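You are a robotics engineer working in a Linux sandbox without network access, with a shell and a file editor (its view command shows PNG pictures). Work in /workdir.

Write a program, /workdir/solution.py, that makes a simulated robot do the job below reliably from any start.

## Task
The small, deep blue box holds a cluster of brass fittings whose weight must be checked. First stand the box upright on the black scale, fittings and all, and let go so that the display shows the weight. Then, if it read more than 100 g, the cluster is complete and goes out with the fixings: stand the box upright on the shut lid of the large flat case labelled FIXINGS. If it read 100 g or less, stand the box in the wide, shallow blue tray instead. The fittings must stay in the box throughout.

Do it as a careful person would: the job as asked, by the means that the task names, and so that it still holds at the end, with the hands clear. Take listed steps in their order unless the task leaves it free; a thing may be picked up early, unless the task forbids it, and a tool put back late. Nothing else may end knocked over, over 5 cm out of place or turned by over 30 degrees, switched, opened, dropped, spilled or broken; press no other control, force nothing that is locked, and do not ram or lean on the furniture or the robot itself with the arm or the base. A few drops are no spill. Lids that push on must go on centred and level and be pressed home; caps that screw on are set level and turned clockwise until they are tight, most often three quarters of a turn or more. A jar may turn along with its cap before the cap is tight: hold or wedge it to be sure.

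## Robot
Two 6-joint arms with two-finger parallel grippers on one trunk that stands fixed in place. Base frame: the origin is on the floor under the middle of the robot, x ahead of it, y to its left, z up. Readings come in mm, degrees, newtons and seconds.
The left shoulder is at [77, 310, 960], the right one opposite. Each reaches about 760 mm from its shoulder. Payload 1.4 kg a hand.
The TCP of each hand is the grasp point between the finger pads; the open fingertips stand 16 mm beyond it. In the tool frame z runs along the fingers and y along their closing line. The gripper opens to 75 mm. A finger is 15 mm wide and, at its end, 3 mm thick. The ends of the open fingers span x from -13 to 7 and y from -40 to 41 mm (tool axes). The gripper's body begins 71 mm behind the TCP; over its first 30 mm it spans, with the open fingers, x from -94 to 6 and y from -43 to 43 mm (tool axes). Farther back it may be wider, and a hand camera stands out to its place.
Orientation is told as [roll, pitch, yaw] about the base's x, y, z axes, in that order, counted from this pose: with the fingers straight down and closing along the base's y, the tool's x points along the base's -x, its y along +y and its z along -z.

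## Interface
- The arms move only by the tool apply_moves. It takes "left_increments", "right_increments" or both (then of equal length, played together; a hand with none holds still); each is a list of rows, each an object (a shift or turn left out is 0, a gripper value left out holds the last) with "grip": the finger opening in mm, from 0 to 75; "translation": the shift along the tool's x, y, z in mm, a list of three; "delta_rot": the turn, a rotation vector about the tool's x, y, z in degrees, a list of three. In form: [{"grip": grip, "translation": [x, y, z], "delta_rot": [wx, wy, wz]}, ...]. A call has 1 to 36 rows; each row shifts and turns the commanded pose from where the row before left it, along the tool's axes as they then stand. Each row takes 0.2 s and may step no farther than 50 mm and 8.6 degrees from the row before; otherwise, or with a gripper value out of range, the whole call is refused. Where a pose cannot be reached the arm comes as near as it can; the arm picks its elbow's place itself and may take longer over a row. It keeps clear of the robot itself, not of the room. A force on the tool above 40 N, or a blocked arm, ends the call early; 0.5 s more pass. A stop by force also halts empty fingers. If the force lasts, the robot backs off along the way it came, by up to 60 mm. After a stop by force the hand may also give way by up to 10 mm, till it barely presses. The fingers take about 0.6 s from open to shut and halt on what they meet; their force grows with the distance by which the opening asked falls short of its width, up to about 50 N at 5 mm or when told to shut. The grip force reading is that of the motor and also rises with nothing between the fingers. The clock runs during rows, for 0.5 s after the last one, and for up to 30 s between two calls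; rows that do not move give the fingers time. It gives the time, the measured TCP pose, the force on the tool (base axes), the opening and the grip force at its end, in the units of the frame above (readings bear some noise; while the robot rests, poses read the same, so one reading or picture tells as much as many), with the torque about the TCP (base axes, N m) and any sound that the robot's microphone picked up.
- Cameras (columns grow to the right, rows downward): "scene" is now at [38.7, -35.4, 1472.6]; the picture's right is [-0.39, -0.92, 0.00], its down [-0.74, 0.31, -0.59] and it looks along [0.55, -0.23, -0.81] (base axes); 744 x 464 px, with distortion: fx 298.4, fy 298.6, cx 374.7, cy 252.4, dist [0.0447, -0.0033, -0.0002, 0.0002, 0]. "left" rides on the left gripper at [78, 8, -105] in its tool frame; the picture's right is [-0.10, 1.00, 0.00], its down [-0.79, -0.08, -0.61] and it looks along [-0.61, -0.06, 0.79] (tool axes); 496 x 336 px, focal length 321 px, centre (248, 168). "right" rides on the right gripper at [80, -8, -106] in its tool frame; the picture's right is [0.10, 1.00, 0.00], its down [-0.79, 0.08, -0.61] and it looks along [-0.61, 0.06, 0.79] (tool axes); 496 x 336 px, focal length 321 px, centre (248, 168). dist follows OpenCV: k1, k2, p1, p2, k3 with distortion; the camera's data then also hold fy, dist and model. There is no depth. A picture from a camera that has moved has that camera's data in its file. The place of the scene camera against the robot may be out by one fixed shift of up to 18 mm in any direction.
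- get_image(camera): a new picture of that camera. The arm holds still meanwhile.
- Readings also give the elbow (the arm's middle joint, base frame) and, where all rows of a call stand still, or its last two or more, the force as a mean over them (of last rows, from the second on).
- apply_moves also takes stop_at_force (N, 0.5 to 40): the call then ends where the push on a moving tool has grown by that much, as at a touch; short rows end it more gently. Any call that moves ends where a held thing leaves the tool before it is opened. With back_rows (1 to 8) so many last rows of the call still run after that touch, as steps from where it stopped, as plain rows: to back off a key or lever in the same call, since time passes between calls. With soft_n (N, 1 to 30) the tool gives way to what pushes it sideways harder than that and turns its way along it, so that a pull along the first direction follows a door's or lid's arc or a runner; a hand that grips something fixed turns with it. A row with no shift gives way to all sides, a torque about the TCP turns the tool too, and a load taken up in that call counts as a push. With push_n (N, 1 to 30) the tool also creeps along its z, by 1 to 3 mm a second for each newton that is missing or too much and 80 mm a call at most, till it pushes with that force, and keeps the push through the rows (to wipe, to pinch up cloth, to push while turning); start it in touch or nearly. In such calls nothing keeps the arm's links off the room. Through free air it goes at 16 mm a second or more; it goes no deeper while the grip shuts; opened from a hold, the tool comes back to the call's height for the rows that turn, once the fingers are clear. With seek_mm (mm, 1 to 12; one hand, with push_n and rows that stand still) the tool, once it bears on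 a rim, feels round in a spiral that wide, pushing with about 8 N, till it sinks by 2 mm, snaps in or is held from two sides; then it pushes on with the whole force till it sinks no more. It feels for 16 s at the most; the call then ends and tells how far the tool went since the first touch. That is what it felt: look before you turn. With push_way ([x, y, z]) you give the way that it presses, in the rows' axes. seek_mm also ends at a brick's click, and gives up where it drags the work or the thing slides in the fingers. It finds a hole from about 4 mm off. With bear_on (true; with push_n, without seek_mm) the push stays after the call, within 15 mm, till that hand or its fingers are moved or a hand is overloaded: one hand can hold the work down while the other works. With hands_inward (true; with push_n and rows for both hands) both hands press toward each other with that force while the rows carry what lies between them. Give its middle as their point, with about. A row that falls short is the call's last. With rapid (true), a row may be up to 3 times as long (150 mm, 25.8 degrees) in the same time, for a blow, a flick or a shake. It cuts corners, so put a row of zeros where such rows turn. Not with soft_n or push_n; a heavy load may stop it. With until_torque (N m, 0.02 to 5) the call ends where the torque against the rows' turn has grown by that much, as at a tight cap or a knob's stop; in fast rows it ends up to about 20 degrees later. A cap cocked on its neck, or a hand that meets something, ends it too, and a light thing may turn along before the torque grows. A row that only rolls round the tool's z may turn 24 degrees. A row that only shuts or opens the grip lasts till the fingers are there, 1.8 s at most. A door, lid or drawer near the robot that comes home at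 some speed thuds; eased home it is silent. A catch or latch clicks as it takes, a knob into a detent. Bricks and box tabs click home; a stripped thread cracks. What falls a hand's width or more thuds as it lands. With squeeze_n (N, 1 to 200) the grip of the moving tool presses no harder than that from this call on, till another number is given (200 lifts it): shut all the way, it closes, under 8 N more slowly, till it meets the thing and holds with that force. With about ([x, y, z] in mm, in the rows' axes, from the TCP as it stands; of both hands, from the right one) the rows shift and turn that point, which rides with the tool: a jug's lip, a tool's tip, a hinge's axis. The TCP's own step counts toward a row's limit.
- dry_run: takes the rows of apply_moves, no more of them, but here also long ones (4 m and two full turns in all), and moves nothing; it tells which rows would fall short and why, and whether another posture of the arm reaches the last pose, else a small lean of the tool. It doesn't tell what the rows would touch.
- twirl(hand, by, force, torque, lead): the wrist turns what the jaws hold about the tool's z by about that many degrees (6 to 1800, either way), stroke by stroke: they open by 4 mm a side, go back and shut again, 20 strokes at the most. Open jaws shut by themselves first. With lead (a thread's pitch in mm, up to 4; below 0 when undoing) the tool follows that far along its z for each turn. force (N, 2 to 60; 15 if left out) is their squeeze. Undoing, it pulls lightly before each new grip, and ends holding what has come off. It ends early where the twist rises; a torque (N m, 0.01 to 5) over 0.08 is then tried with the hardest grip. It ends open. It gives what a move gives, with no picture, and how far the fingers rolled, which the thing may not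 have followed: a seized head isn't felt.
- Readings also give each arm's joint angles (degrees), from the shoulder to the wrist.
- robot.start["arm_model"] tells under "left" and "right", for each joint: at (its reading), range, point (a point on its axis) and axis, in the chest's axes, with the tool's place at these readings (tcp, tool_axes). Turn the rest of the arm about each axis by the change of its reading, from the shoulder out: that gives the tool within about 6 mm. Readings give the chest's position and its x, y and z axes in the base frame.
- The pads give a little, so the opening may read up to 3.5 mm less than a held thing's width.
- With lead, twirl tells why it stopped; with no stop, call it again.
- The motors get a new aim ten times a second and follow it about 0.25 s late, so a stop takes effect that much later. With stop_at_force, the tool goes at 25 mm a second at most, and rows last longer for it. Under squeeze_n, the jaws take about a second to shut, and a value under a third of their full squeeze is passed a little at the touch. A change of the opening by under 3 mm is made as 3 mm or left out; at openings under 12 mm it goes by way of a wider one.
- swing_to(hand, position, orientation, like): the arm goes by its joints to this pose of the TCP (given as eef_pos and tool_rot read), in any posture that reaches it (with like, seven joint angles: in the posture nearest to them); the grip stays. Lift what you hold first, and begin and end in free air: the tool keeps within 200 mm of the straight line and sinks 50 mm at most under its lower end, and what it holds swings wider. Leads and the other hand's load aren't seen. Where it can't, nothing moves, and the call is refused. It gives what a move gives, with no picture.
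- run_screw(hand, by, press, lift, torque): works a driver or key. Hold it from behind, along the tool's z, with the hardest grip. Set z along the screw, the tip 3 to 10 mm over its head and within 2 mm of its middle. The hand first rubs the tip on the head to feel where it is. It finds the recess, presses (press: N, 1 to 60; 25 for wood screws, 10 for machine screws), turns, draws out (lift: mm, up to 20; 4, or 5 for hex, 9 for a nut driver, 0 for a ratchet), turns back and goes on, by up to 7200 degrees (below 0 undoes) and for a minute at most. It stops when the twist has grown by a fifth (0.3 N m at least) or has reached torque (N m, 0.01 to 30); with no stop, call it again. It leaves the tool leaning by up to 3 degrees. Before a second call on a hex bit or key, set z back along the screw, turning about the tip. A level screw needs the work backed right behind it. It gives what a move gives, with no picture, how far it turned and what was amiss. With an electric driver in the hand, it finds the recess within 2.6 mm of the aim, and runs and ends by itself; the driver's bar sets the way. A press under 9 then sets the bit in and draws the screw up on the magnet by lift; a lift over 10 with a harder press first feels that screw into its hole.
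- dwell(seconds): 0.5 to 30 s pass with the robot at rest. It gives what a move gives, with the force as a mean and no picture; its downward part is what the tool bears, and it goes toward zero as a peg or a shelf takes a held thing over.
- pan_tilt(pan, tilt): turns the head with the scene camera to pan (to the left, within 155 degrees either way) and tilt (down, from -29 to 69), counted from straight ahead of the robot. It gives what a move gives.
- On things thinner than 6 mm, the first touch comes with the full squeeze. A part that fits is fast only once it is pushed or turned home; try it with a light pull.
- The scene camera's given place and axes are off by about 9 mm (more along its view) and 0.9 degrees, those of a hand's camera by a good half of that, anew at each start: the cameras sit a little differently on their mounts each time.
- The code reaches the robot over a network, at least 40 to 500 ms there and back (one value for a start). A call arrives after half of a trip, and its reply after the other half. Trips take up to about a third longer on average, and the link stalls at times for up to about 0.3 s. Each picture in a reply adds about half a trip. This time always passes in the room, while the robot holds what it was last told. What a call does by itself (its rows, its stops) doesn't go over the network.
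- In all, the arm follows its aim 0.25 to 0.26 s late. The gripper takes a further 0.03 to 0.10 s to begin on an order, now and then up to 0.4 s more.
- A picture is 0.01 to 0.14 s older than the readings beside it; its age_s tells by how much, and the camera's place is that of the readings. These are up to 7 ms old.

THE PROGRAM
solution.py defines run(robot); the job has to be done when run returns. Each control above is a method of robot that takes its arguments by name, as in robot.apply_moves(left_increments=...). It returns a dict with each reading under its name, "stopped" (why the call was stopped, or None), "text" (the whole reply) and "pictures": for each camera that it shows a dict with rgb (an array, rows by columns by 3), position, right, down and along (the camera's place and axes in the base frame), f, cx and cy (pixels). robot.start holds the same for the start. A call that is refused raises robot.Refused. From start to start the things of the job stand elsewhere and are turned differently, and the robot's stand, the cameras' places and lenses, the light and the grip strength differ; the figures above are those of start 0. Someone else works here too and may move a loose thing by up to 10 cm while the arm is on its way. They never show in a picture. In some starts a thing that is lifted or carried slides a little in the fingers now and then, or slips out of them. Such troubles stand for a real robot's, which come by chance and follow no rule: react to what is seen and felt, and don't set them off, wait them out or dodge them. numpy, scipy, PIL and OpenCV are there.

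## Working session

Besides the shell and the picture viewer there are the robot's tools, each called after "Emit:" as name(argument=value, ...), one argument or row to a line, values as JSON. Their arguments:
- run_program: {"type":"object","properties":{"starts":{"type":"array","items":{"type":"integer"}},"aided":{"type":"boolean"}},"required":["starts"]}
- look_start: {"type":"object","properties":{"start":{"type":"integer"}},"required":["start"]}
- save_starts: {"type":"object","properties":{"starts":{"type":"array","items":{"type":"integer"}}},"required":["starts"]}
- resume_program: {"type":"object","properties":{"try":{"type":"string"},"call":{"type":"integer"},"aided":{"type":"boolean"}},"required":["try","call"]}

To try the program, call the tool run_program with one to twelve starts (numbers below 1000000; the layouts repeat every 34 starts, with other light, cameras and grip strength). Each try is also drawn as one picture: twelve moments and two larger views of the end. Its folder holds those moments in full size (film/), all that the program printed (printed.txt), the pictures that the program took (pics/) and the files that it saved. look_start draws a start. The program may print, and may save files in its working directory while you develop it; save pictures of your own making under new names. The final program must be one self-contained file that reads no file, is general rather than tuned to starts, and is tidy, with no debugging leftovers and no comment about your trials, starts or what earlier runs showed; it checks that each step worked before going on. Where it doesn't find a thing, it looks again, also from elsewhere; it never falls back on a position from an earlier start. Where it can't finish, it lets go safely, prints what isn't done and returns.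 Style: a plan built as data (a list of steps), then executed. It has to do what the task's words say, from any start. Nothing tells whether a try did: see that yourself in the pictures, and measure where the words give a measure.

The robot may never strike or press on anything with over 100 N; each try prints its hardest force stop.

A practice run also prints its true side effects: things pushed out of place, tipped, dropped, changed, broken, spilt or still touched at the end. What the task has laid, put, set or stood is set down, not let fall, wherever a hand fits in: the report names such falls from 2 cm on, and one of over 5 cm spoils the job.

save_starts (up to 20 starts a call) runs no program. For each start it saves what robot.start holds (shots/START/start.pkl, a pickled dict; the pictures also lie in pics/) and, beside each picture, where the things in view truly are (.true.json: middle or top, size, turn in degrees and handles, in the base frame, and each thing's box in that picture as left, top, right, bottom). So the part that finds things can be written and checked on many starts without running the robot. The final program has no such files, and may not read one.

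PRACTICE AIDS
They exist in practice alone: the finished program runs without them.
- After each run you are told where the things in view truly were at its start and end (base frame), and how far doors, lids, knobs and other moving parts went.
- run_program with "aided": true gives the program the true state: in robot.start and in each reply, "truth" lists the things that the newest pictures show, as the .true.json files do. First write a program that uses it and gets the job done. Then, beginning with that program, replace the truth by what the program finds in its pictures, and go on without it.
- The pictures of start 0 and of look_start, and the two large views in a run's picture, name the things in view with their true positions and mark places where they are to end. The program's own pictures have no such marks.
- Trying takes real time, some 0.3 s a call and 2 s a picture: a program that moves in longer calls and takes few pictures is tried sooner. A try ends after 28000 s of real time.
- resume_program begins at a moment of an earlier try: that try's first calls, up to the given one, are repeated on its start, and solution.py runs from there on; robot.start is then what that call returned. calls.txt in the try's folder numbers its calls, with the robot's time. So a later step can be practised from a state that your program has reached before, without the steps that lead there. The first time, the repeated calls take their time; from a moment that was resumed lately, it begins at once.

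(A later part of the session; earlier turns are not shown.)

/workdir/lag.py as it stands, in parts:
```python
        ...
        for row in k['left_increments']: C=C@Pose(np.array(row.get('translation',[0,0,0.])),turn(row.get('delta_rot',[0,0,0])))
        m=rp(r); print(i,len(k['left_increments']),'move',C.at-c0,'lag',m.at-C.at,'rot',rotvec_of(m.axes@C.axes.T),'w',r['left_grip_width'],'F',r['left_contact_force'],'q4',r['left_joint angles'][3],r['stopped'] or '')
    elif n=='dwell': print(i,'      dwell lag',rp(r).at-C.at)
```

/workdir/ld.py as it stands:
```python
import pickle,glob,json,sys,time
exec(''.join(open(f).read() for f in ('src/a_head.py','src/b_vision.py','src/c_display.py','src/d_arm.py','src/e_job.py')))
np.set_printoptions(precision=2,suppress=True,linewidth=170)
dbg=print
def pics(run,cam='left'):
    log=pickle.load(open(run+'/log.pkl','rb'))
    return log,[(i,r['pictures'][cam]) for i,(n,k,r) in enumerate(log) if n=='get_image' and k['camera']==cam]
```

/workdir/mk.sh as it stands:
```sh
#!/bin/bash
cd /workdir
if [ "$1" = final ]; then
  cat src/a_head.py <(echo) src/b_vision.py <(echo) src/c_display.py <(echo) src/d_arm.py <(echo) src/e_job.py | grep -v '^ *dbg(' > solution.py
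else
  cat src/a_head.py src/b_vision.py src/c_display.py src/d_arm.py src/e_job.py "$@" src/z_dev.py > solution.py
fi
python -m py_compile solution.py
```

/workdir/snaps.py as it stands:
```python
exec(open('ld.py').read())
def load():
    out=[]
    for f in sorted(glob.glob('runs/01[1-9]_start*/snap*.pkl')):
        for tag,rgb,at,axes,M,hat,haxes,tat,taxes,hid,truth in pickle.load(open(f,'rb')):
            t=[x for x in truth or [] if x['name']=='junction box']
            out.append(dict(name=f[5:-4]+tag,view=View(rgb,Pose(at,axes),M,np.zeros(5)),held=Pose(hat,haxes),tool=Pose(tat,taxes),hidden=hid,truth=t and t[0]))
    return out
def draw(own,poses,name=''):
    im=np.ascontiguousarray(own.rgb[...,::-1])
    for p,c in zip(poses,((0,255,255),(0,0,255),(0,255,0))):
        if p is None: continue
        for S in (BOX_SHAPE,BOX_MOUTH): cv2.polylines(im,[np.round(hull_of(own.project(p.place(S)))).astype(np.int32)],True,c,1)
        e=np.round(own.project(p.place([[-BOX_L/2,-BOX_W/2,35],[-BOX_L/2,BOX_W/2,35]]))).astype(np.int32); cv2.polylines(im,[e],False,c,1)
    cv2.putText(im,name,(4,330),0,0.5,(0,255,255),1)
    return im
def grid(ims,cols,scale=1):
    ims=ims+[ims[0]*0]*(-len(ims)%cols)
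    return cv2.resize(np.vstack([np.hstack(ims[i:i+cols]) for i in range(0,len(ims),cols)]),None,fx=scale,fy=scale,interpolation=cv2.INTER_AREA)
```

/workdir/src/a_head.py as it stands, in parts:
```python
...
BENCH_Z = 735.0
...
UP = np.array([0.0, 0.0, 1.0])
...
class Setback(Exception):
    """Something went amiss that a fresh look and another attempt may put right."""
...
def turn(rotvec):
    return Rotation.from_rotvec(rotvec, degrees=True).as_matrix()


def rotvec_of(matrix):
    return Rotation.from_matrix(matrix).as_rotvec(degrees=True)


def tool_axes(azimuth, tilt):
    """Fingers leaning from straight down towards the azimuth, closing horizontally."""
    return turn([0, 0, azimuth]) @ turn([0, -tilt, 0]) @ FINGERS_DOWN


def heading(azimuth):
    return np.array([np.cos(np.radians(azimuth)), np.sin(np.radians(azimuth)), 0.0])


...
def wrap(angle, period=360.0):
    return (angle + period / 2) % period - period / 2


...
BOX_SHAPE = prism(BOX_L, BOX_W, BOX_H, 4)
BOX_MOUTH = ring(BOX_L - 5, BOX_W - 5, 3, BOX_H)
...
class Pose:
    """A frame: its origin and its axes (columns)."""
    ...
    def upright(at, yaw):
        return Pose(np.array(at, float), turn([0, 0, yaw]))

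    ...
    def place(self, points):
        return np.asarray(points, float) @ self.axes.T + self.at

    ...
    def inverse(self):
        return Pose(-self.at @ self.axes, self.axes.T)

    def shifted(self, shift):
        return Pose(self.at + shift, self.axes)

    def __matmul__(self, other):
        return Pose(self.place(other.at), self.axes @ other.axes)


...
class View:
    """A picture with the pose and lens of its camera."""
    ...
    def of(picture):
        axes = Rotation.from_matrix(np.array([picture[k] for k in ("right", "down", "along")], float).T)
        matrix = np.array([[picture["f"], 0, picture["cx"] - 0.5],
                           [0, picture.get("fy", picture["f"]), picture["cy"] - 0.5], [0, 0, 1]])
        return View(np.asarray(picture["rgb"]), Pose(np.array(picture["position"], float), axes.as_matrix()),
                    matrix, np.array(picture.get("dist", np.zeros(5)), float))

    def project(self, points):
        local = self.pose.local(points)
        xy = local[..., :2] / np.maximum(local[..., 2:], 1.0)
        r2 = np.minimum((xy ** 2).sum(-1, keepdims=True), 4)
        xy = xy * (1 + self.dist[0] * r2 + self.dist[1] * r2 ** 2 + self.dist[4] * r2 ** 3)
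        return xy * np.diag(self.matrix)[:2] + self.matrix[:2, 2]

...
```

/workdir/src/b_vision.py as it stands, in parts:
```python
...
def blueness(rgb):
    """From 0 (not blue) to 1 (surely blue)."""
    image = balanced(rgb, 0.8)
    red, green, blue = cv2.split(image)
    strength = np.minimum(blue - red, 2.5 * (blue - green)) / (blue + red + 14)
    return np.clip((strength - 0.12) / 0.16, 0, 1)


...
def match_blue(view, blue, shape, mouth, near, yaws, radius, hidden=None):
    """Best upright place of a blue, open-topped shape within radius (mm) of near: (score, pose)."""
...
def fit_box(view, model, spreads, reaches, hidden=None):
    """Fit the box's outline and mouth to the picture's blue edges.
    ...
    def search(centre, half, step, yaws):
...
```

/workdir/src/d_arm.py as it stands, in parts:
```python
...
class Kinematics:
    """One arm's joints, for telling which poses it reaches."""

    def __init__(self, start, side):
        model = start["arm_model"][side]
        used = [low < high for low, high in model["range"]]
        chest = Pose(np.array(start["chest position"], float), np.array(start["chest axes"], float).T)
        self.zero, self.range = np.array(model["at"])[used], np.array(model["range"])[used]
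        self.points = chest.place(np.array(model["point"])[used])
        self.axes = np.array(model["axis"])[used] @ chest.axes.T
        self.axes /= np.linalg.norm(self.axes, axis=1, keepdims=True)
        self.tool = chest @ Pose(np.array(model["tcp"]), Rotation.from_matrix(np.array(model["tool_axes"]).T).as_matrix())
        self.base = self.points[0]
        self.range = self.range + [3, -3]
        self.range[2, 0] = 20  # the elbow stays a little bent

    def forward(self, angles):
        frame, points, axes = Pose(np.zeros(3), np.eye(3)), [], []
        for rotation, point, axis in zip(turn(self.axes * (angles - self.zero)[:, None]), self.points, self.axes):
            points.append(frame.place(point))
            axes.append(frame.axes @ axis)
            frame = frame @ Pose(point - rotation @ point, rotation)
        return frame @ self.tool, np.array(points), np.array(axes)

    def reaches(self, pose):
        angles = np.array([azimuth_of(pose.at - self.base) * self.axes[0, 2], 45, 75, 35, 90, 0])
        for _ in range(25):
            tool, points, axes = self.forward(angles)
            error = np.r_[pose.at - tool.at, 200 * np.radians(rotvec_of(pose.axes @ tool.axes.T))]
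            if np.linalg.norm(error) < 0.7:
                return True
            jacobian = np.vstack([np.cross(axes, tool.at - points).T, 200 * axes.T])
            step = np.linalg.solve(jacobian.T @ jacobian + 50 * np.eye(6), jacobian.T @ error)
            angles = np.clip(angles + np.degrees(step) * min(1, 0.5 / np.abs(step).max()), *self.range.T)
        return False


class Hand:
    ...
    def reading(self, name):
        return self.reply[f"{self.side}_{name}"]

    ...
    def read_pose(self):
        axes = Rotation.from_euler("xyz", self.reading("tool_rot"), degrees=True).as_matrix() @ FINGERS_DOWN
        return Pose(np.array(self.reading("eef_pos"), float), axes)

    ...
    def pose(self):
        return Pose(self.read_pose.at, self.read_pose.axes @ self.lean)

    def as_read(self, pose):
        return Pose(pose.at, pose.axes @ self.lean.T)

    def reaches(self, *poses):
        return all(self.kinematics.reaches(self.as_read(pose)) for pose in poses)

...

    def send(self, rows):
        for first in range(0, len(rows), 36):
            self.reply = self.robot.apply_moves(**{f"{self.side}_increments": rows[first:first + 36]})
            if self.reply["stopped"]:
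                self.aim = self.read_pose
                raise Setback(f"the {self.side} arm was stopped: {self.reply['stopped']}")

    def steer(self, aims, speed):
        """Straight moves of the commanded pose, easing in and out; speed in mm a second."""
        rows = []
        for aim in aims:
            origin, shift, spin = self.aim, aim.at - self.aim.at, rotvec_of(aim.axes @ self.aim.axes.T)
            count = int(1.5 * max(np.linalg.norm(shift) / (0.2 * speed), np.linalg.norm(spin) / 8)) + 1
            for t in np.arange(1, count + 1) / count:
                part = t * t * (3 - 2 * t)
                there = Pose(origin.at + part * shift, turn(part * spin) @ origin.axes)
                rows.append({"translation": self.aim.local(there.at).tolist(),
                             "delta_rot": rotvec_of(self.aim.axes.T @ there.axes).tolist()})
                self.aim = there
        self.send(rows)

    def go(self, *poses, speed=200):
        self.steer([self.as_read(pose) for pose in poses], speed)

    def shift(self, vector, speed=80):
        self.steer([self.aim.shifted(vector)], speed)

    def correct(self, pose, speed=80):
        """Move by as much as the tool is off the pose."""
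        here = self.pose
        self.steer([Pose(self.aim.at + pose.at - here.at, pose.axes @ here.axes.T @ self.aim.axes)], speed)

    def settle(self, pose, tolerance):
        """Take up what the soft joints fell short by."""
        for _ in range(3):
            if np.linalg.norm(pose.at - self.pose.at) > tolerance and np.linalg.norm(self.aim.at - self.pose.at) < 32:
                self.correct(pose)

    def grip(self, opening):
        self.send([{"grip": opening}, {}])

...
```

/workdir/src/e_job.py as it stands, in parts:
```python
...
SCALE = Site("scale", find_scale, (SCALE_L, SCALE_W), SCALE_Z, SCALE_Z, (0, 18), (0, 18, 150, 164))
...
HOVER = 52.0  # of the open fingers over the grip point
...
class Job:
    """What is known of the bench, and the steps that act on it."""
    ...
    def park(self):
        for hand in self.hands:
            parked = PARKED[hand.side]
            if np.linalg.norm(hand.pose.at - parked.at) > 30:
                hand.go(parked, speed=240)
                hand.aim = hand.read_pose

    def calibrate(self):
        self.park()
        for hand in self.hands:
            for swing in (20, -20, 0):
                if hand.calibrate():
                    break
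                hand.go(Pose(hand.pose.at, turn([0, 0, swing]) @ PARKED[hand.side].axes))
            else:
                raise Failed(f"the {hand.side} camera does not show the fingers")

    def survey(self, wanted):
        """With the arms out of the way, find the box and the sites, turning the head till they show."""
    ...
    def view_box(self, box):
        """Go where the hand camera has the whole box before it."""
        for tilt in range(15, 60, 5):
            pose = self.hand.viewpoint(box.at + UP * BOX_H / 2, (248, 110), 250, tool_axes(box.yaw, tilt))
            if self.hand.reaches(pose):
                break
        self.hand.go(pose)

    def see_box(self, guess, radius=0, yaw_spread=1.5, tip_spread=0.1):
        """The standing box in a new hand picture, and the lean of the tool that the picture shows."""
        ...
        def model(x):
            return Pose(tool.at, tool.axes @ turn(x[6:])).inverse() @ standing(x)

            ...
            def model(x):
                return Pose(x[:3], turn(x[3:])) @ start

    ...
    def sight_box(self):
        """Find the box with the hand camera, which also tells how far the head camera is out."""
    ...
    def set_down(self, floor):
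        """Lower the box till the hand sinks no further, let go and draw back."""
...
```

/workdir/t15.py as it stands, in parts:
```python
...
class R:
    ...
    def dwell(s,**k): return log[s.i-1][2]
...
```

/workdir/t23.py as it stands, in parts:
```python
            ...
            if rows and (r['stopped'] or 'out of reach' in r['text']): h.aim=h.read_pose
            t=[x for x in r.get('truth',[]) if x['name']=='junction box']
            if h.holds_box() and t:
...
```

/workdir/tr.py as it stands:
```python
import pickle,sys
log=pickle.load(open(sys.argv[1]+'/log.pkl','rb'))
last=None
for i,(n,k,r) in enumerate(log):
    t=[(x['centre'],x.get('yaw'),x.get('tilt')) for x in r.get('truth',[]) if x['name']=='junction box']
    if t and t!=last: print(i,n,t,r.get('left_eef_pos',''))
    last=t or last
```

```bash
cd /workdir && cp -r src src_v1 && python - <<'E'
import re
p='src/d_arm.py'; s=open(p).read()
s=s.replace('''        used = [low < high for low, high in model["range"]]
''','''        used = self.used = [low < high for low, high in model["range"]]
''')
s=s.replace('''        self.range[2, 0] = 20  # the elbow stays a little bent''','''        self.range[2, 0] = 26  # the elbow stays bent''')
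s=s.replace('''    def reaches(self, pose):
        angles = np.array([azimuth''','''    def solve(self, pose):
        """The joint angles for this pose, or None if it is out of reach."""
        angles = np.array([azimuth''')
s=s.replace('''                return True
            jacobian''','''                return angles
            jacobian''').replace('''*self.range.T)
        return False''','''*self.range.T)
        return None''')
s=s.replace('''        return all(self.kinematics.reaches(self.as_read(pose)) for pose in poses)''','''        return all(self.kinematics.solve(self.as_read(pose)) is not None for pose in poses)''')
a=s.index('    def send(self, rows):'); b=s.index('    def settle(')
s=s[:a]+'''    def send(self, rows):
        for first in range(0, len(rows), 36):
            self.reply = self.robot.apply_moves(**{f"{self.side}_increments": rows[first:first + 36]})
            if self.reply["stopped"]:
                self.aim = self.read_pose
                raise Setback(f"the {self.side} arm was stopped: {self.reply['stopped']}")
            if "out of reach" in self.reply["text"]:
                dbg("FELL SHORT", [line for line in self.reply["text"].split("\\n") if "out of reach" in line])
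                self.aim = self.read_pose
                return

    def trace(self, path, speed):
        """Move the commanded pose along path(0 to 1), easing in and out; speed in mm a second."""
        steps = [path(t).inverse() @ path(t + 0.1) for t in np.arange(0, 0.95, 0.1)]
        count = int(15 * max(max(np.linalg.norm(step.at) / (0.2 * speed), np.linalg.norm(rotvec_of(step.axes)) / 7.5)
                             for step in steps)) + 1
        rows = []
        for t in np.arange(1, count + 1) / count:
            there = path(t * t * (3 - 2 * t))
            step, self.aim = self.aim.inverse() @ there, there
            rows.append({"translation": step.at.tolist(), "delta_rot": rotvec_of(step.axes).tolist()})
        self.send(rows)

    def steer(self, aim, speed):
        origin = self.aim
        self.trace(lambda t: origin.towards(aim, t), speed)

    def swing(self, pose, speed=200):
        """Through free air by the joints, which keeps each within its range all the way."""
        first = np.array(self.reading("joint angles"))[self.kinematics.used]
        last = self.kinematics.solve(self.as_read(pose))
        if last is None:
            raise Setback(f"the {self.side} arm does not reach that far")
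        gap = self.kinematics.forward(first)[0].inverse() @ self.aim
        self.trace(lambda t: self.kinematics.forward(first + t * (last - first))[0] @ gap.towards(ORIGIN, t), speed)

    def go(self, pose, speed):
        self.steer(self.as_read(pose), speed)

    def shift(self, vector, speed=80):
        self.steer(self.aim.shifted(vector), speed)

    def correct(self, pose, speed=80):
        """Move by as much as the tool is off the pose."""
        here = self.pose
        self.steer(Pose(self.aim.at + pose.at - here.at, pose.axes @ here.axes.T @ self.aim.axes), speed)

'''+s[b:]
s=s.replace("frame, points, axes = Pose(np.zeros(3), np.eye(3)), [], []","frame, points, axes = ORIGIN, [], []")
s=s.replace('"""One arm\'s joints, for telling which poses it reaches."""','"""One arm\'s joints, for telling which poses it reaches and how."""')
open(p,'w').write(s)
p='src/a_head.py'; s=open(p).read()
s=s.replace('''    def __matmul__(self, other):
        return Pose(self.place(other.at), self.axes @ other.axes)
''','''    def towards(self, other, part):
        return Pose(self.at + part * (other.at - self.at), turn(part * rotvec_of(other.axes @ self.axes.T)) @ self.axes)

    def __matmul__(self, other):
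        return Pose(self.place(other.at), self.axes @ other.axes)


ORIGIN = Pose(np.zeros(3), np.eye(3))
''')
open(p,'w').write(s)
p='src/e_job.py'; s=open(p).read()
s=s.replace("hand.go(parked, speed=240)\n                hand.aim = hand.read_pose","hand.swing(parked, speed=240)").replace("hand.go(Pose(hand.pose.at, turn","hand.swing(Pose(hand.pose.at, turn").replace("self.hand.go(pose)","self.hand.swing(pose)")
open(p,'w').write(s)
E
cat > e11.py <<'E'

def run(robot):
    job = Job(robot)
    job.calibrate(); job.survey(SCALE)
    hand = job.hand
    job.box = Pose.upright(job.box_seen.at, wrap(job.box_seen.yaw + 30, 180) - 30); job.sight_box()
    h = 36
    job.grasp = Pose(np.array([0.0, 0, h]), tool_axes(0, 48))
    hand.go((job.box @ job.grasp).shifted(UP * (HOVER + 52 - h)), speed=140)
    job.box, hand.lean = job.see_box(job.box)
    tool = job.box @ job.grasp
    hand.settle(Pose(np.r_[tool.at[:2], hand.pose.at[2]], tool.axes), 2.5)
    hand.correct(tool, speed=70); hand.settle(tool, 4); hand.grip(0)
    hand.shift(UP * 110)
    def tz(): 
        t = [x for x in hand.reply.get('truth', []) if x['name'] == 'junction box']
        return round(t[0]['centre'][2] - hand.read_pose.at[2]) if t else None
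    def P(r, az, z=890): return Pose(np.r_[(hand.kinematics.base + r * heading(az))[:2], z], tool_axes(az, 48))
    def rep(tag):
        out = [(tz(), round(hand.read_pose.at[2] - hand.aim.at[2]))]
        e = hand.reading('joint angles')[3]
        for _ in range(2):
            hand.reply = robot.dwell(seconds=0.5); out.append((tz(), round(hand.read_pose.at[2] - hand.aim.at[2])))
        dbg(tag, 'elbow', e, out)
    for r in (600, 640, 660):
        for mode, sp in (('go', 150), ('go', 80), ('swing', 150)):
            getattr(hand, mode)(P(540, -15), sp); 
            getattr(hand, mode)(P(r, -25), sp); rep(f'{r} {mode} {sp} out')
            getattr(hand, mode)(P(r, -8), sp); rep(f'{r} {mode} {sp} lateral')
            hand.shift(-20 * UP, 70); rep(f'{r} down')
    hand.go(tool.shifted(UP * 50), 100); job.held = hand.pose.inverse() @ job.box.shifted(UP * 45); job.set_down(BENCH_Z)
E
./mk.sh e11.py
```

```text
(no output)
```

Emit:
run_program(
  starts=[9,28],
  aided=true,
)

```text
start 9: the program ran to its end; ended at 215 s after 117 calls; force stops 0; side effects: none; picture: runs/012_start9/film.png
truly, at the start (base frame, mm): junction box middle [551.0, 99.0, 770.0], turned 135.0 degrees; mixing scale middle [687.0, 196.0, 744.0], turned -51.0 degrees; organizer lid middle [610.0, -297.0, 799.0], turned to -0.0 degrees (shut 0.0, open 110.0); abrasive disc middle [343.0, -138.0, 766.0], turned 135.0 degrees; abrasive disc carton middle [325.0, -163.0, 750.0], turned -135.0 degrees; masking tape roll middle [435.0, -46.0, 759.0], turned 135.0 degrees; organizer latch middle [439.0, -227.0, 794.0], turned to -0.0 degrees (shut 0.0, open 70.0); brass tee middle [562.0, 86.0, 746.0], turned 135.0 degrees; wire nut middle [477.0, -322.0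, 751.0], turned -177.0 degrees; corner bracket middle [534.0, -265.0, 759.0], turned 149.0 degrees; corner bracket middle [576.0, -223.0, 759.0], turned 164.0 degrees; mixing scale tare button middle [655.0, 99.0, 754.0], slid to -0.0 (shut 0.0, open 2.0); screw organizer middle [609.0, -298.0, 766.0], turned -135.0 degrees
truly, at the end (base frame, mm): junction box middle [565.0, 96.0, 770.0], turned 135.0 degrees; mixing scale middle [687.0, 196.0, 744.0], turned -50.0 degrees; organizer lid middle [610.0, -297.0, 799.0], turned to -0.0 degrees (shut 0.0, open 110.0); brass tee middle [576.0, 82.0, 746.0], turned 135.0 degrees; mixing scale tare button middle [655.0, 99.0, 754.0], slid to -0.0 (shut 0.0, open 2.0); masking tape roll middle [435.0, -46.0, 759.0], turned 135.0 degrees; abrasive disc middle [343.0, -138.0, 766.0], turned 135.0 degrees; organizer latch middle [439.0, -227.0, 794.0], turned to -0.0 degrees (shut 0.0, open 70.0); abrasive disc carton middle [325.0, -163.0, 750.0], turned -135.0 degrees; corner bracket middle [576.0, -223.0, 759.0], turned 164.0 degrees; corner bracket middle [534.0, -265.0, 759.0], turned 149.0 degrees; parts tray middle [863.0, 382.0, 752.0], turned -135.0 degrees
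truly, parts that move: organizer lid turns from 0 (shut) to 110 (open) degrees: -0 at the start, -0 to -0 on the way, -0 at the end; organizer latch turns from 0 (shut) to 70 (open) degrees: -0 at the start, -0 to -0 on the way, -0 at the end; mixing scale tare button slides from 0 (shut) to 2 (open) mm: -0 at the start, -0 to -0 on the way, -0 at the end

start 28: the program ran to its end; ended at 183 s after 119 calls; force stops 0; side effects: none; picture: runs/012_start28/film.png
truly, at the start (base frame, mm): junction box middle [551.0, 99.0, 770.0], turned 135.0 degrees; mixing scale middle [728.0, 192.0, 744.0], turned 46.0 degrees; organizer lid middle [610.0, -297.0, 799.0], turned to -0.0 degrees (shut 0.0, open 110.0); abrasive disc middle [343.0, -138.0, 766.0], turned 135.0 degrees; abrasive disc carton middle [325.0, -163.0, 750.0], turned -135.0 degrees; organizer latch middle [439.0, -227.0, 794.0], turned to -0.0 degrees (shut 0.0, open 70.0); masking tape roll middle [435.0, -46.0, 759.0], turned 135.0 degrees; wire nut middle [477.0, -322.0, 751.0], turned -177.0 degrees; corner bracket middle [534.0, -265.0, 759.0], turned 149.0 degrees; corner bracket middle [576.0, -223.0, 759.0], turned 164.0 degrees; brass tee middle [562.0, 86.0, 746.0], turned 135.0 degrees; screw organizer middle [609.0, -298.0, 766.0], turned -135.0 degrees
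truly, at the end (base frame, mm): junction box middle [554.0, 103.0, 770.0], turned 136.0 degrees; mixing scale middle [728.0, 192.0, 744.0], turned 46.0 degrees; organizer lid middle [610.0, -297.0, 799.0], turned to -0.0 degrees (shut 0.0, open 110.0); brass tee middle [566.0, 89.0, 746.0], turned 136.0 degrees; masking tape roll middle [435.0, -46.0, 759.0], turned 135.0 degrees; mixing scale tare button middle [828.0, 172.0, 754.0], slid to -0.0 (shut 0.0, open 2.0); abrasive disc middle [343.0, -138.0, 766.0], turned 135.0 degrees; corner bracket middle [576.0, -223.0, 759.0], turned 164.0 degrees; organizer latch middle [439.0, -227.0, 794.0], turned to -0.0 degrees (shut 0.0, open 70.0); abrasive disc carton middle [325.0, -163.0, 750.0], turned -135.0 degrees; corner bracket middle [534.0, -265.0, 759.0], turned 149.0 degrees; parts tray middle [863.0, 382.0, 752.0], turned -135.0 degrees; screw organizer middle [609.0, -298.0, 766.0], turned -135.0 degrees; wire nut middle [477.0, -322.0, 751.0], turned -177.0 degrees
truly, parts that move: organizer lid turns from 0 (shut) to 110 (open) degrees: -0 at the start, -0 to -0 on the way, -0 at the end; organizer latch turns from 0 (shut) to 70 (open) degrees: -0 at the start, -0 to -0 on the way, -0 at the end; mixing scale tare button slides from 0 (shut) to 2 (open) mm: -0 at the start, -0 to -0 on the way, -0 at the end
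```

```bash
cd /workdir && for s in 9 28; do grep -E "elbow|SHORT" runs/012_start$s/dbg.txt | cut -c1-140; done
```

```text
24 600 go 150 out elbow 70.9 [(3, -6), (3, -6), (3, -6)]
27 600 go 150 lateral elbow 70.6 [(4, -6), (4, -6), (4, -6)]
30 600 down elbow 72.6 [(5, -2), (4, -2), (4, -2)]
34 600 go 80 out elbow 70.7 [(-3, -5), (-3, -5), (-3, -5)]
37 600 go 80 lateral elbow 71.1 [(-5, -8), (-4, -7), (-4, -7)]
40 600 down elbow 72.5 [(-4, -2), (-4, -2), (-4, -2)]
44 600 swing 150 out elbow 70.4 [(-6, -4), (-6, -4), (-7, -4)]
47 600 swing 150 lateral elbow 71.6 [(-5, -11), (-4, -11), (-5, -11)]
50 600 down elbow 73.3 [(-4, 0), (-4, 0), (-4, 0)]
54 640 go 150 out elbow 48.5 [(-7, -5), (-7, -5), (-7, -5)]
57 640 go 150 lateral elbow 48.6 [(-14, -6), (-14, -6), (-14, -6)]
60 640 down elbow 51.3 [(-14, -2), (-13, -3), (-14, -3)]
64 640 go 80 out elbow 48.6 [(-18, -6), (-18, -5), (-18, -5)]
67 640 go 80 lateral elbow 47.7 [(-17, -5), (-17, -5), (-17, -5)]
70 640 down elbow 50.6 [(-16, 0), (-16, -1), (-17, -1)]
74 640 swing 150 out elbow 49.8 [(-21, -6), (-21, -6), (-21, -6)]
77 640 swing 150 lateral elbow 48.7 [(-24, -8), (-23, -8), (-23, -8)]
80 640 down elbow 51.3 [(-23, -1), (-23, -1), (-23, -1)]
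84 660 go 150 out elbow 30.0 [(-27, -4), (-36, -5), (-36, -5)]
87 660 go 150 lateral elbow 26.8 [(-36, -8), (-35, -10), (-35, -10)]
90 660 down elbow 32.9 [(-35, -6), (-35, -6), (-34, -6)]
94 660 go 80 out elbow 28.0 [(-36, -2), (-36, -2), (-36, -2)]
97 660 go 80 lateral elbow 28.9 [(-34, -5), (-35, -5), (-35, -5)]
100 660 down elbow 34.7 [(-34, 1), (-34, 1), (-34, 1)]
104 660 swing 150 out elbow 27.4 [(-34, 3), (-36, 2), (-36, 2)]
107 660 swing 150 lateral elbow 26.2 [(-39, -9), (-39, -9), (-39, -9)]
110 660 down elbow 35.3 [(-39, -11), (-39, -11), (-39, -11)]
25 600 go 150 out elbow 80.4 [(-8, -6), (-8, -6), (-8, -6)]
28 600 go 150 lateral elbow 79.8 [(-8, -6), (-8, -6), (-8, -6)]
31 600 down elbow 80.8 [(-8, -2), (-8, -2), (-9, -2)]
35 600 go 80 out elbow 79.8 [(-8, -6), (-8, -6), (-8, -6)]
38 600 go 80 lateral elbow 80.2 [(-9, -7), (-9, -7), (-9, -7)]
41 600 down elbow 80.9 [(-9, -1), (-9, -1), (-9, -1)]
45 600 swing 150 out elbow 80.1 [(-9, -5), (-9, -5), (-9, -5)]
48 600 swing 150 lateral elbow 79.7 [(-8, -7), (-9, -7), (-9, -7)]
51 600 down elbow 81.5 [(-9, -1), (-9, -1), (-9, -1)]
55 640 go 150 out elbow 61.7 [(-9, -5), (-9, -5), (-9, -5)]
58 640 go 150 lateral elbow 61.8 [(-9, -5), (-9, -5), (-9, -5)]
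61 640 down elbow 63.4 [(-8, -1), (-8, -1), (-8, -1)]
65 640 go 80 out elbow 61.5 [(-8, -6), (-9, -5), (-9, -5)]
68 640 go 80 lateral elbow 61.5 [(-9, -5), (-9, -5), (-9, -5)]
71 640 down elbow 63.2 [(-9, -2), (-9, -3), (-9, -3)]
75 640 swing 150 out elbow 61.4 [(-8, -5), (-9, -5), (-9, -5)]
78 640 swing 150 lateral elbow 61.0 [(-10, -5), (-9, -6), (-9, -6)]
81 640 down elbow 63.1 [(-9, -1), (-9, -2), (-9, -2)]
85 660 go 150 out elbow 50.4 [(-10, -5), (-10, -5), (-10, -5)]
88 660 go 150 lateral elbow 49.2 [(-10, -5), (-9, -6), (-9, -6)]
91 660 down elbow 51.2 [(-10, -3), (-9, -4), (-9, -4)]
95 660 go 80 out elbow 49.0 [(-10, -4), (-9, -5), (-9, -5)]
98 660 go 80 lateral elbow 49.3 [(-10, -5), (-10, -5), (-10, -5)]
101 660 down elbow 51.4 [(-9, -2), (-9, -2), (-9, -2)]
105 660 swing 150 out elbow 50.1 [(-9, -5), (-9, -5), (-9, -5)]
108 660 swing 150 lateral elbow 48.7 [(-10, -5), (-9, -6), (-9, -6)]
111 660 down elbow 51.3 [(-10, -2), (-10, -2), (-9, -3)]
```

```bash
cd /workdir && cat t13.py | head -30; cat > t24.py <<'E'
exec(open('ld.py').read())
from collections import defaultdict
D=defaultdict(list)
for s in range(34):
    T=json.load(open(glob.glob(f'shots/{s}/pics/*scene*.true.json')[0]))
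    T=T if isinstance(T,list) else T.get('things',T)
    g={t['name']:t for t in T}
    if 'organizer lid' not in g or 'junction box' not in g: print(s,'missing',[k for k in ('organizer lid','junction box') if k not in g]); continue
    sc=g.get('mixing scale',{}).get('centre')
    D[tuple(g['organizer lid']['centre'][:2])].append((s,sc and round(np.hypot(sc[0]-60,sc[1]-300))))
L=np.array([60,300.]);R=np.array([60,-300.])
for c,v in D.items():
    P=Pose.upright([*c,0],-135)
    print(c,'plate',round(np.linalg.norm(P.place([-10,-50,0])[:2]-L)),'corner',round(np.linalg.norm(P.place([-125,-110,0])[:2]-L)),'right',round(np.linalg.norm(P.place([-125,-110,0])[:2]-R)),v)
log=pickle.load(open('runs/010_start5/log.pkl','rb'))
K=Kinematics(log[0][2],'left')
for e in (20,26,35,45):
  K.range[2,0]=e
  print(e,[(t,max(d for d in range(600,770,2) if all(K.solve(Pose(np.r_[K.base[:2]+d*heading(-35)[:2],z],tool_axes(-35,t))) is not None for z in (838,890)))) for t in (45,50,55,60,63,66,70)])
E
python t24.py
```

```text
exec(open('ld.py').read())
class R: pass
for s in range(int(sys.argv[1]),int(sys.argv[2])):
    r=R(); r.start=pickle.load(open(f'shots/{s}/start.pkl','rb'))
    T={t['name']:t for t in json.load(open(f'shots/{s}/pics/000_scene.true.json'))['things']}
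    j=Job(r); out=[]; dbg=lambda *a: out.append(a)
    b=np.array(T['junction box']['centre']); sc=T['mixing scale']
    j.places={SCALE:Pose.upright(np.r_[sc['centre'][:2],753],sc['yaw']),LID:Pose.upright(b+[59,-396,40],-135)}
    j.box_seen=Pose.upright(b-UP*35,135); t=time.time()
    j.choose_grasp(SCALE); g,sh=j.goal_on(SCALE,j.hand,j.grasp); tl=lambda: round(np.degrees(np.arccos(-j.grasp.axes[2,2])))
    txt=f'{s} scale tilt {tl()} short {sh} {j.grasp.at[0]}'; j.box=g; t1=time.time()
    vp=list(islice(j.display_viewpoints(),4)); txt+=f" merit {[float(o[1]) for o in out if o[0]=='viewpoint']}"; t2=time.time()
    j.offsets=[1]; j.box_seen=g; j.choose_grasp(LID); g,sh=j.goal_on(LID,j.hand,j.grasp)
    print(txt,'lid',j.hand.side,tl(),sh,j.grasp.at[0],j.places[LID].local(g.at)[:2],'t %.1f %.1f %.1f'%(t1-t,t2-t1,time.time()-t2))
(539.0, -297.0) plate 715 corner 652 right 518 [(0, 627), (2, 659), (18, 566), (20, 575), (21, 597), (23, 594), (27, 646), (30, 629)]
(539.0, -226.0) plate 661 corner 608 right 545 [(1, 542), (10, 560), (15, 567), (24, 628), (25, 589), (29, 626)]
(575.0, -261.0) plate 711 corner 657 right 564 [(3, 610), (6, 626), (7, 632), (8, 597), (12, 623), (13, 595), (14, 634), (32, 614), (33, 653)]
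(610.0, -226.0) plate 711 corner 666 right 610 [(4, 645), (11, 617)]
(610.0, -297.0) plate 761 corner 707 right 586 [(5, 625), (9, 636), (22, 630), (28, 677)]
(645.0, -261.0) plate 761 corner 715 right 630 [(16, 699), (17, 661)]
(575.0, -332.0) plate 765 corner 702 right 542 [(19, 646), (31, 597)]
(575.0, -191.0) plate 662 corner 618 right 593 [(26, 619)]
20 [(45, 656), (50, 678), (55, 696), (60, 714), (63, 724), (66, 732), (70, 742)]
26 [(45, 654), (50, 674), (55, 694), (60, 710), (63, 720), (66, 730), (70, 740)]
35 [(45, 648), (50, 668), (55, 688), (60, 706), (63, 714), (66, 724), (70, 734)]
45 [(45, 638), (50, 658), (55, 676), (60, 694), (63, 704), (66, 714), (70, 724)]
```

```bash
cd /workdir && for s in 31 9 17 19 28; do echo == $s; grep -E "^[0-9]+ (lid|scale|offset|goal|landed|calibrate)" runs/010_start$s/dbg.txt | cut -c1-110; done; grep "head box" runs/010_start31/dbg.txt | awk '$6>0.8'; python tr.py runs/010_start31 | tail -8
```

```text
== 31
4 calibrate right [ 1.5 -0.8  2.7] 0.79
6 calibrate left [-8.9 -2.6  3.9] 0.87
8 scale 0.8 [588.4 121.2 753. ] 32
8 lid 0.97 [ 546.8 -350.4  810. ] -134
11 offset [33.7 38.6 -0. ] False
22 goal [612.7 175.1 753. ] 0 [-0. 18.  0.]
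39 landed [619.8 178.6 751.9] [ -0.8  -0.2 -11.5] [-5.3 -0.9 -2.7 -5.5 -2.6 -5.1 -1.4 -0.4] pressing [ 7.3  4.
57 offset [38.5 43.3 -0. ] True
68 goal [ 561.  -268.8  810. ] 12 [-11.1 -44.    0. ]
79 landed [ 566.  -261.8  813.4] [  0.3   1.4 -47.7] [-1.2 -0.7] pressing [ 5.   6.3 -8.5]
== 9
4 calibrate right [-3.7 -0.7  2.4] 0.83
6 calibrate left [-4.4  1.1  0.6] 0.88
8 scale 0.73 [681.1 187.2 753. ] -51
8 lid 0.99 [ 589.  -310.7  810. ] -137
11 offset [ 7.7  8.5 -0. ] False
22 goal [693.8 208.3 753. ] 9 [-6.6 11.9  0. ]
33 landed [687.5 207.  768.2] [-0.3  0.9 -9.2] [ 5.3 -1.5] pressing [-5.6 -0.7  3. ]
51 offset [ 6.3  8.3 -0. ] True
63 goal [ 568.4 -259.   810. ] 18 [-10.4 -50.    0. ]
78 landed [ 569.7 -251.8  807.6] [  0.2   1.7 -47. ] [-2.1 -2.  -6.  -2.7 -1.5  1.3] pressing [2.2 6.6 2.1]
== 17
4 calibrate right [0.5 4.4 4.5] 0.87
6 calibrate left [ 4.8  2.3 -4.1] 0.91
8 scale 0.74 [728.1 261.3 753. ] -138
8 lid 0.99 [ 645.4 -272.9  810. ] -136
11 offset [-8.7  5.7 -0. ] False
21 goal [731.5 253.6 753. ] 0 [ 0. 18.  0.]
38 landed [730.4 248.5 753.4] [-0.8 -0.2 -5. ] [-4.2 -3.4 -4.4 -3.7 -4.8 -2.  -0.6 -0.7] pressing [-1.1 -3.8 1
60 offset [-4.6  0.6  0. ] True
71 goal [ 613.3 -225.3  810. ] 12 [ -9.4 -44.    0. ]
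83 landed [ 612.3 -224.6  821.3] [  3.2   7.6 -43.5] [ 1.5 -1.6] pressing [ 6.6  7.5 -1. ]
== 19
4 calibrate right [ 3.9 -0.4 -0.3] 0.78
6 calibrate left [1.4 0.3 0.1] 0.94
8 scale 0.79 [664.2 133.5 753. ] 63
8 lid 0.97 [ 560.  -317.6  810. ] -135
11 offset [  7.5 -13.5   0. ] False
22 goal [655.7 128.1 753. ] 0 [-0. 18.  0.]
38 landed [657.2 125.5 757.7] [ -0.7  -0.7 -16.8] [-5.8 -2.9 -3.7 -2.  -2.3 -0.4  0.4] pressing [ 1.3 -1.7 12.
58 offset [ 2.4 -7.6  0. ] True
70 goal [ 549.4 -292.9  810. ] 6 [-10.6 -38.    0. ]
81 landed [ 553.1 -288.9  828.1] [  1.6  -0.4 -50.5] [-0.2 -0.5] pressing [3.9 2.7 5.8]
95 offset [ 19.1 -18.7  -0. ] True
104 goal [ 563.6 -306.6  810. ] 0 [-10. -32.   0.]
120 landed [ 566.8 -306.7  808.3] [ 0.4 -1.3 -1. ] [-3.  -3.7 -4.1 -3.6 -0.7 -0.7] pressing [-2.4 -4.1  2.2]
== 28
4 calibrate right [ 4.1  3.9 -5.9] 0.81
6 calibrate left [ 4.6  0.4 -9.4] 0.93
8 scale 0.84 [722.6 188.2 753. ] 48
8 lid 0.96 [ 605.9 -308.7  810. ] -135
11 offset [-0.9 -2.5  0. ] False
21 goal [708.2 197.8 753. ] 0 [ 0. 18.  0.]
34 landed [707.1 194.6 762.8] [-0.1 -0.1 -8.9] [-5.6 -3.4 -0.8 -0.1] pressing [-0.8 -2.6  5.7]
52 offset [ 2.1 -0.6  0. ] True
70 offset [ 6.9 -1.7  0. ] True
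81 goal [ 583.  -265.3  810. ] 21 [-10.8 -53.    0. ]
91 landed [ 586.9 -263.2  825.9] [ -1.1  -0.1 -46.9] [-0.6  0.3] pressing [2.8 2.9 2.1]
105 offset [ 0.6 10.2 -0. ] True
117 goal [ 590.9 -268.8  810. ] 0 [-10. -32.   0.]
134 landed [ 593.6 -270.9  808.8] [-0.2 -0.9  2.5] [-2.2 -2.1 -3.5 -4.6 -4.2 -2.4 -0.7 -1. ] pressing [ 3.  -1
54 head box 753.0 0.85 0.84 [582.6 138.9 753. ] 166
54 head box 738.0 0.82 1.0 [592.1 141.6 738. ] 164
54 head box 735.0 0.81 1.0 [594.2 142.2 735. ] 164
88 head box 753.0 0.82 1.0 [ 575.4 -303.2  753. ] 128
88 head box 810.0 0.8 0.83 [ 533.6 -279.5  810. ] 132
88 head box 738.0 0.71 0.85 [ 588.4 -310.9  738. ] 126
88 head box 735.0 0.68 0.83 [ 590.9 -312.4  735. ] 126
41 apply_moves [([621.0, 178.0, 788.0], 163.0, 0)] [613.6, 180.8, 810.1]
68 apply_moves [([620.0, 176.0, 788.0], 164.0, 0)] [592.7, 182.7, 801.9]
69 apply_moves [([607.0, 179.0, 862.0], 164.0, 4)] [580.8, 185.4, 879.6]
70 apply_moves [([619.0, 177.0, 888.0], 164.0, 1)] [591.9, 182.9, 904.3]
73 apply_moves [([568.0, -261.0, 888.0], 129.0, 2)] [547.7, -239.3, 908.6]
77 apply_moves [([567.0, -260.0, 848.0], 129.0, 2)] [547.1, -239.8, 870.6]
78 apply_moves [([567.0, -261.0, 847.0], 129.0, 2)] [547.7, -240.7, 869.4]
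81 apply_moves [([567.0, -261.0, 845.0], 129.0, 0)] [548.3, -241.8, 871.3]
```

```bash
cd /workdir && cat > t25.py <<'E'
exec(open('snaps.py').read())
import re
ims=[]
for run in sorted(glob.glob('runs/010_*'))+sorted(glob.glob('runs/008_*')):
    log=pickle.load(open(run+'/log.pkl','rb'))
    for i in [int(l.split()[0]) for l in open(run+'/dbg.txt') if 'STEP stand_on' in l]:
        if log[i][0]!='get_image': continue
        v=View.of(log[i][2]['pictures']['scene'])
        t=[x for j in (i-1,i) for x in log[j][2].get('truth',[]) if x['name']=='junction box'][-1]
        c=np.array(t['centre'])-35*UP
        blue=blueness(v.rgb); p=Pose.upright(c,0)
        for rad in (60,15): sc,p=match_blue(v,blue,BOX_SHAPE,BOX_MOUTH,p.at,[t['yaw']],rad)
        m=lambda x: p.shifted([x[0],x[1],0])
        x,share=fit_box(v,m,np.array([10.,10]),(3,2,2))
        T0={x['name']:x for x in log[0][2]['truth']}
        d=open(run+'/dbg.txt').read()
        lid=np.array(re.search(r'lid \S+ \[(.*?)\]',d).group(1).split(),float)-T0['organizer lid']['centre']
        sca=np.array(re.search(r'scale \S+ \[(.*?)\]',d).group(1).split(),float)-T0['mixing scale']['centre']
        print(run[5:],i,'score %.2f share %.2f'%(sc,share),'err',(p.at-c)[:2].round(),(m(x).at-c)[:2].round(),'site err',(lid if c[1]<0 else sca)[:2].round())
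        im=draw(v,[p,m(x)]); u=v.project(c+35*UP).astype(int); ims.append(cv2.resize(im[u[1]-45:u[1]+45,u[0]-50:u[0]+50],None,fx=2.4,fy=2.4,interpolation=cv2.INTER_NEAREST))
cv2.imwrite('v/s1.png',grid(ims,7))
E
python t25.py
```

```text
010_start16 29 score 0.62 share 0.56 err [ 4. -9.] [15. -5.] site err [13. -6.]
010_start17 29 score 0.76 share 0.76 err [  1. -13.] [  8. -11.] site err [  7. -15.]
010_start17 80 score 0.18 share 0.46 err [-2.  4.] [1. 2.] site err [  0. -12.]
010_start19 30 score 0.72 share 0.67 err [-19.   4.] [-9.  6.] site err [-18.   6.]
010_start19 78 score 0.13 share 0.34 err [-16.  17.] [-12.  18.] site err [-15.  14.]
010_start19 113 score 0.79 share 0.71 err [-20.  19.] [-17.  18.] site err [-15.  14.]
010_start22 28 score 0.66 share 0.77 err [-16. -11.] [-4. -8.] site err [ -8. -12.]
010_start28 29 score 0.67 share 0.65 err [-10.  -4.] [ 0. -2.] site err [-5. -4.]
010_start28 88 score 0.19 share 0.39 err [-7. -7.] [-5. -9.] site err [ -4. -12.]
010_start28 125 score 0.72 share 0.68 err [-2. -7.] [ 1. -8.] site err [ -4. -12.]
010_start31 30 score 0.78 share 0.64 err [-43. -40.] [-38. -39.] site err [-52. -38.]
010_start31 76 score 0.13 share 0.39 err [-39. -13.] [-34. -17.] site err [-28. -18.]
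010_start5 29 score 0.75 share 0.66 err [-10.   5.] [-4.  7.] site err [-12.   7.]
010_start9 30 score 0.69 share 0.70 err [-13. -15.] [ -5. -12.] site err [-6. -9.]
010_start9 71 score 0.09 share 0.24 err [-28.  -4.] [-20. -10.] site err [-21. -14.]
008_start1 28 score 0.70 share 0.73 err [-13.   2.] [-7.  5.] site err [-10.   5.]
008_start1 73 score 0.45 share 0.45 err [-9. 10.] [-5.  7.] site err [-6.  1.]
008_start5 30 score 0.76 share 0.69 err [-14.   5.] [-5.  6.] site err [-12.   7.]
008_start5 74 score 0.41 share 0.40 err [-7. 17.] [ 1. 12.] site err [-0.  8.]
```

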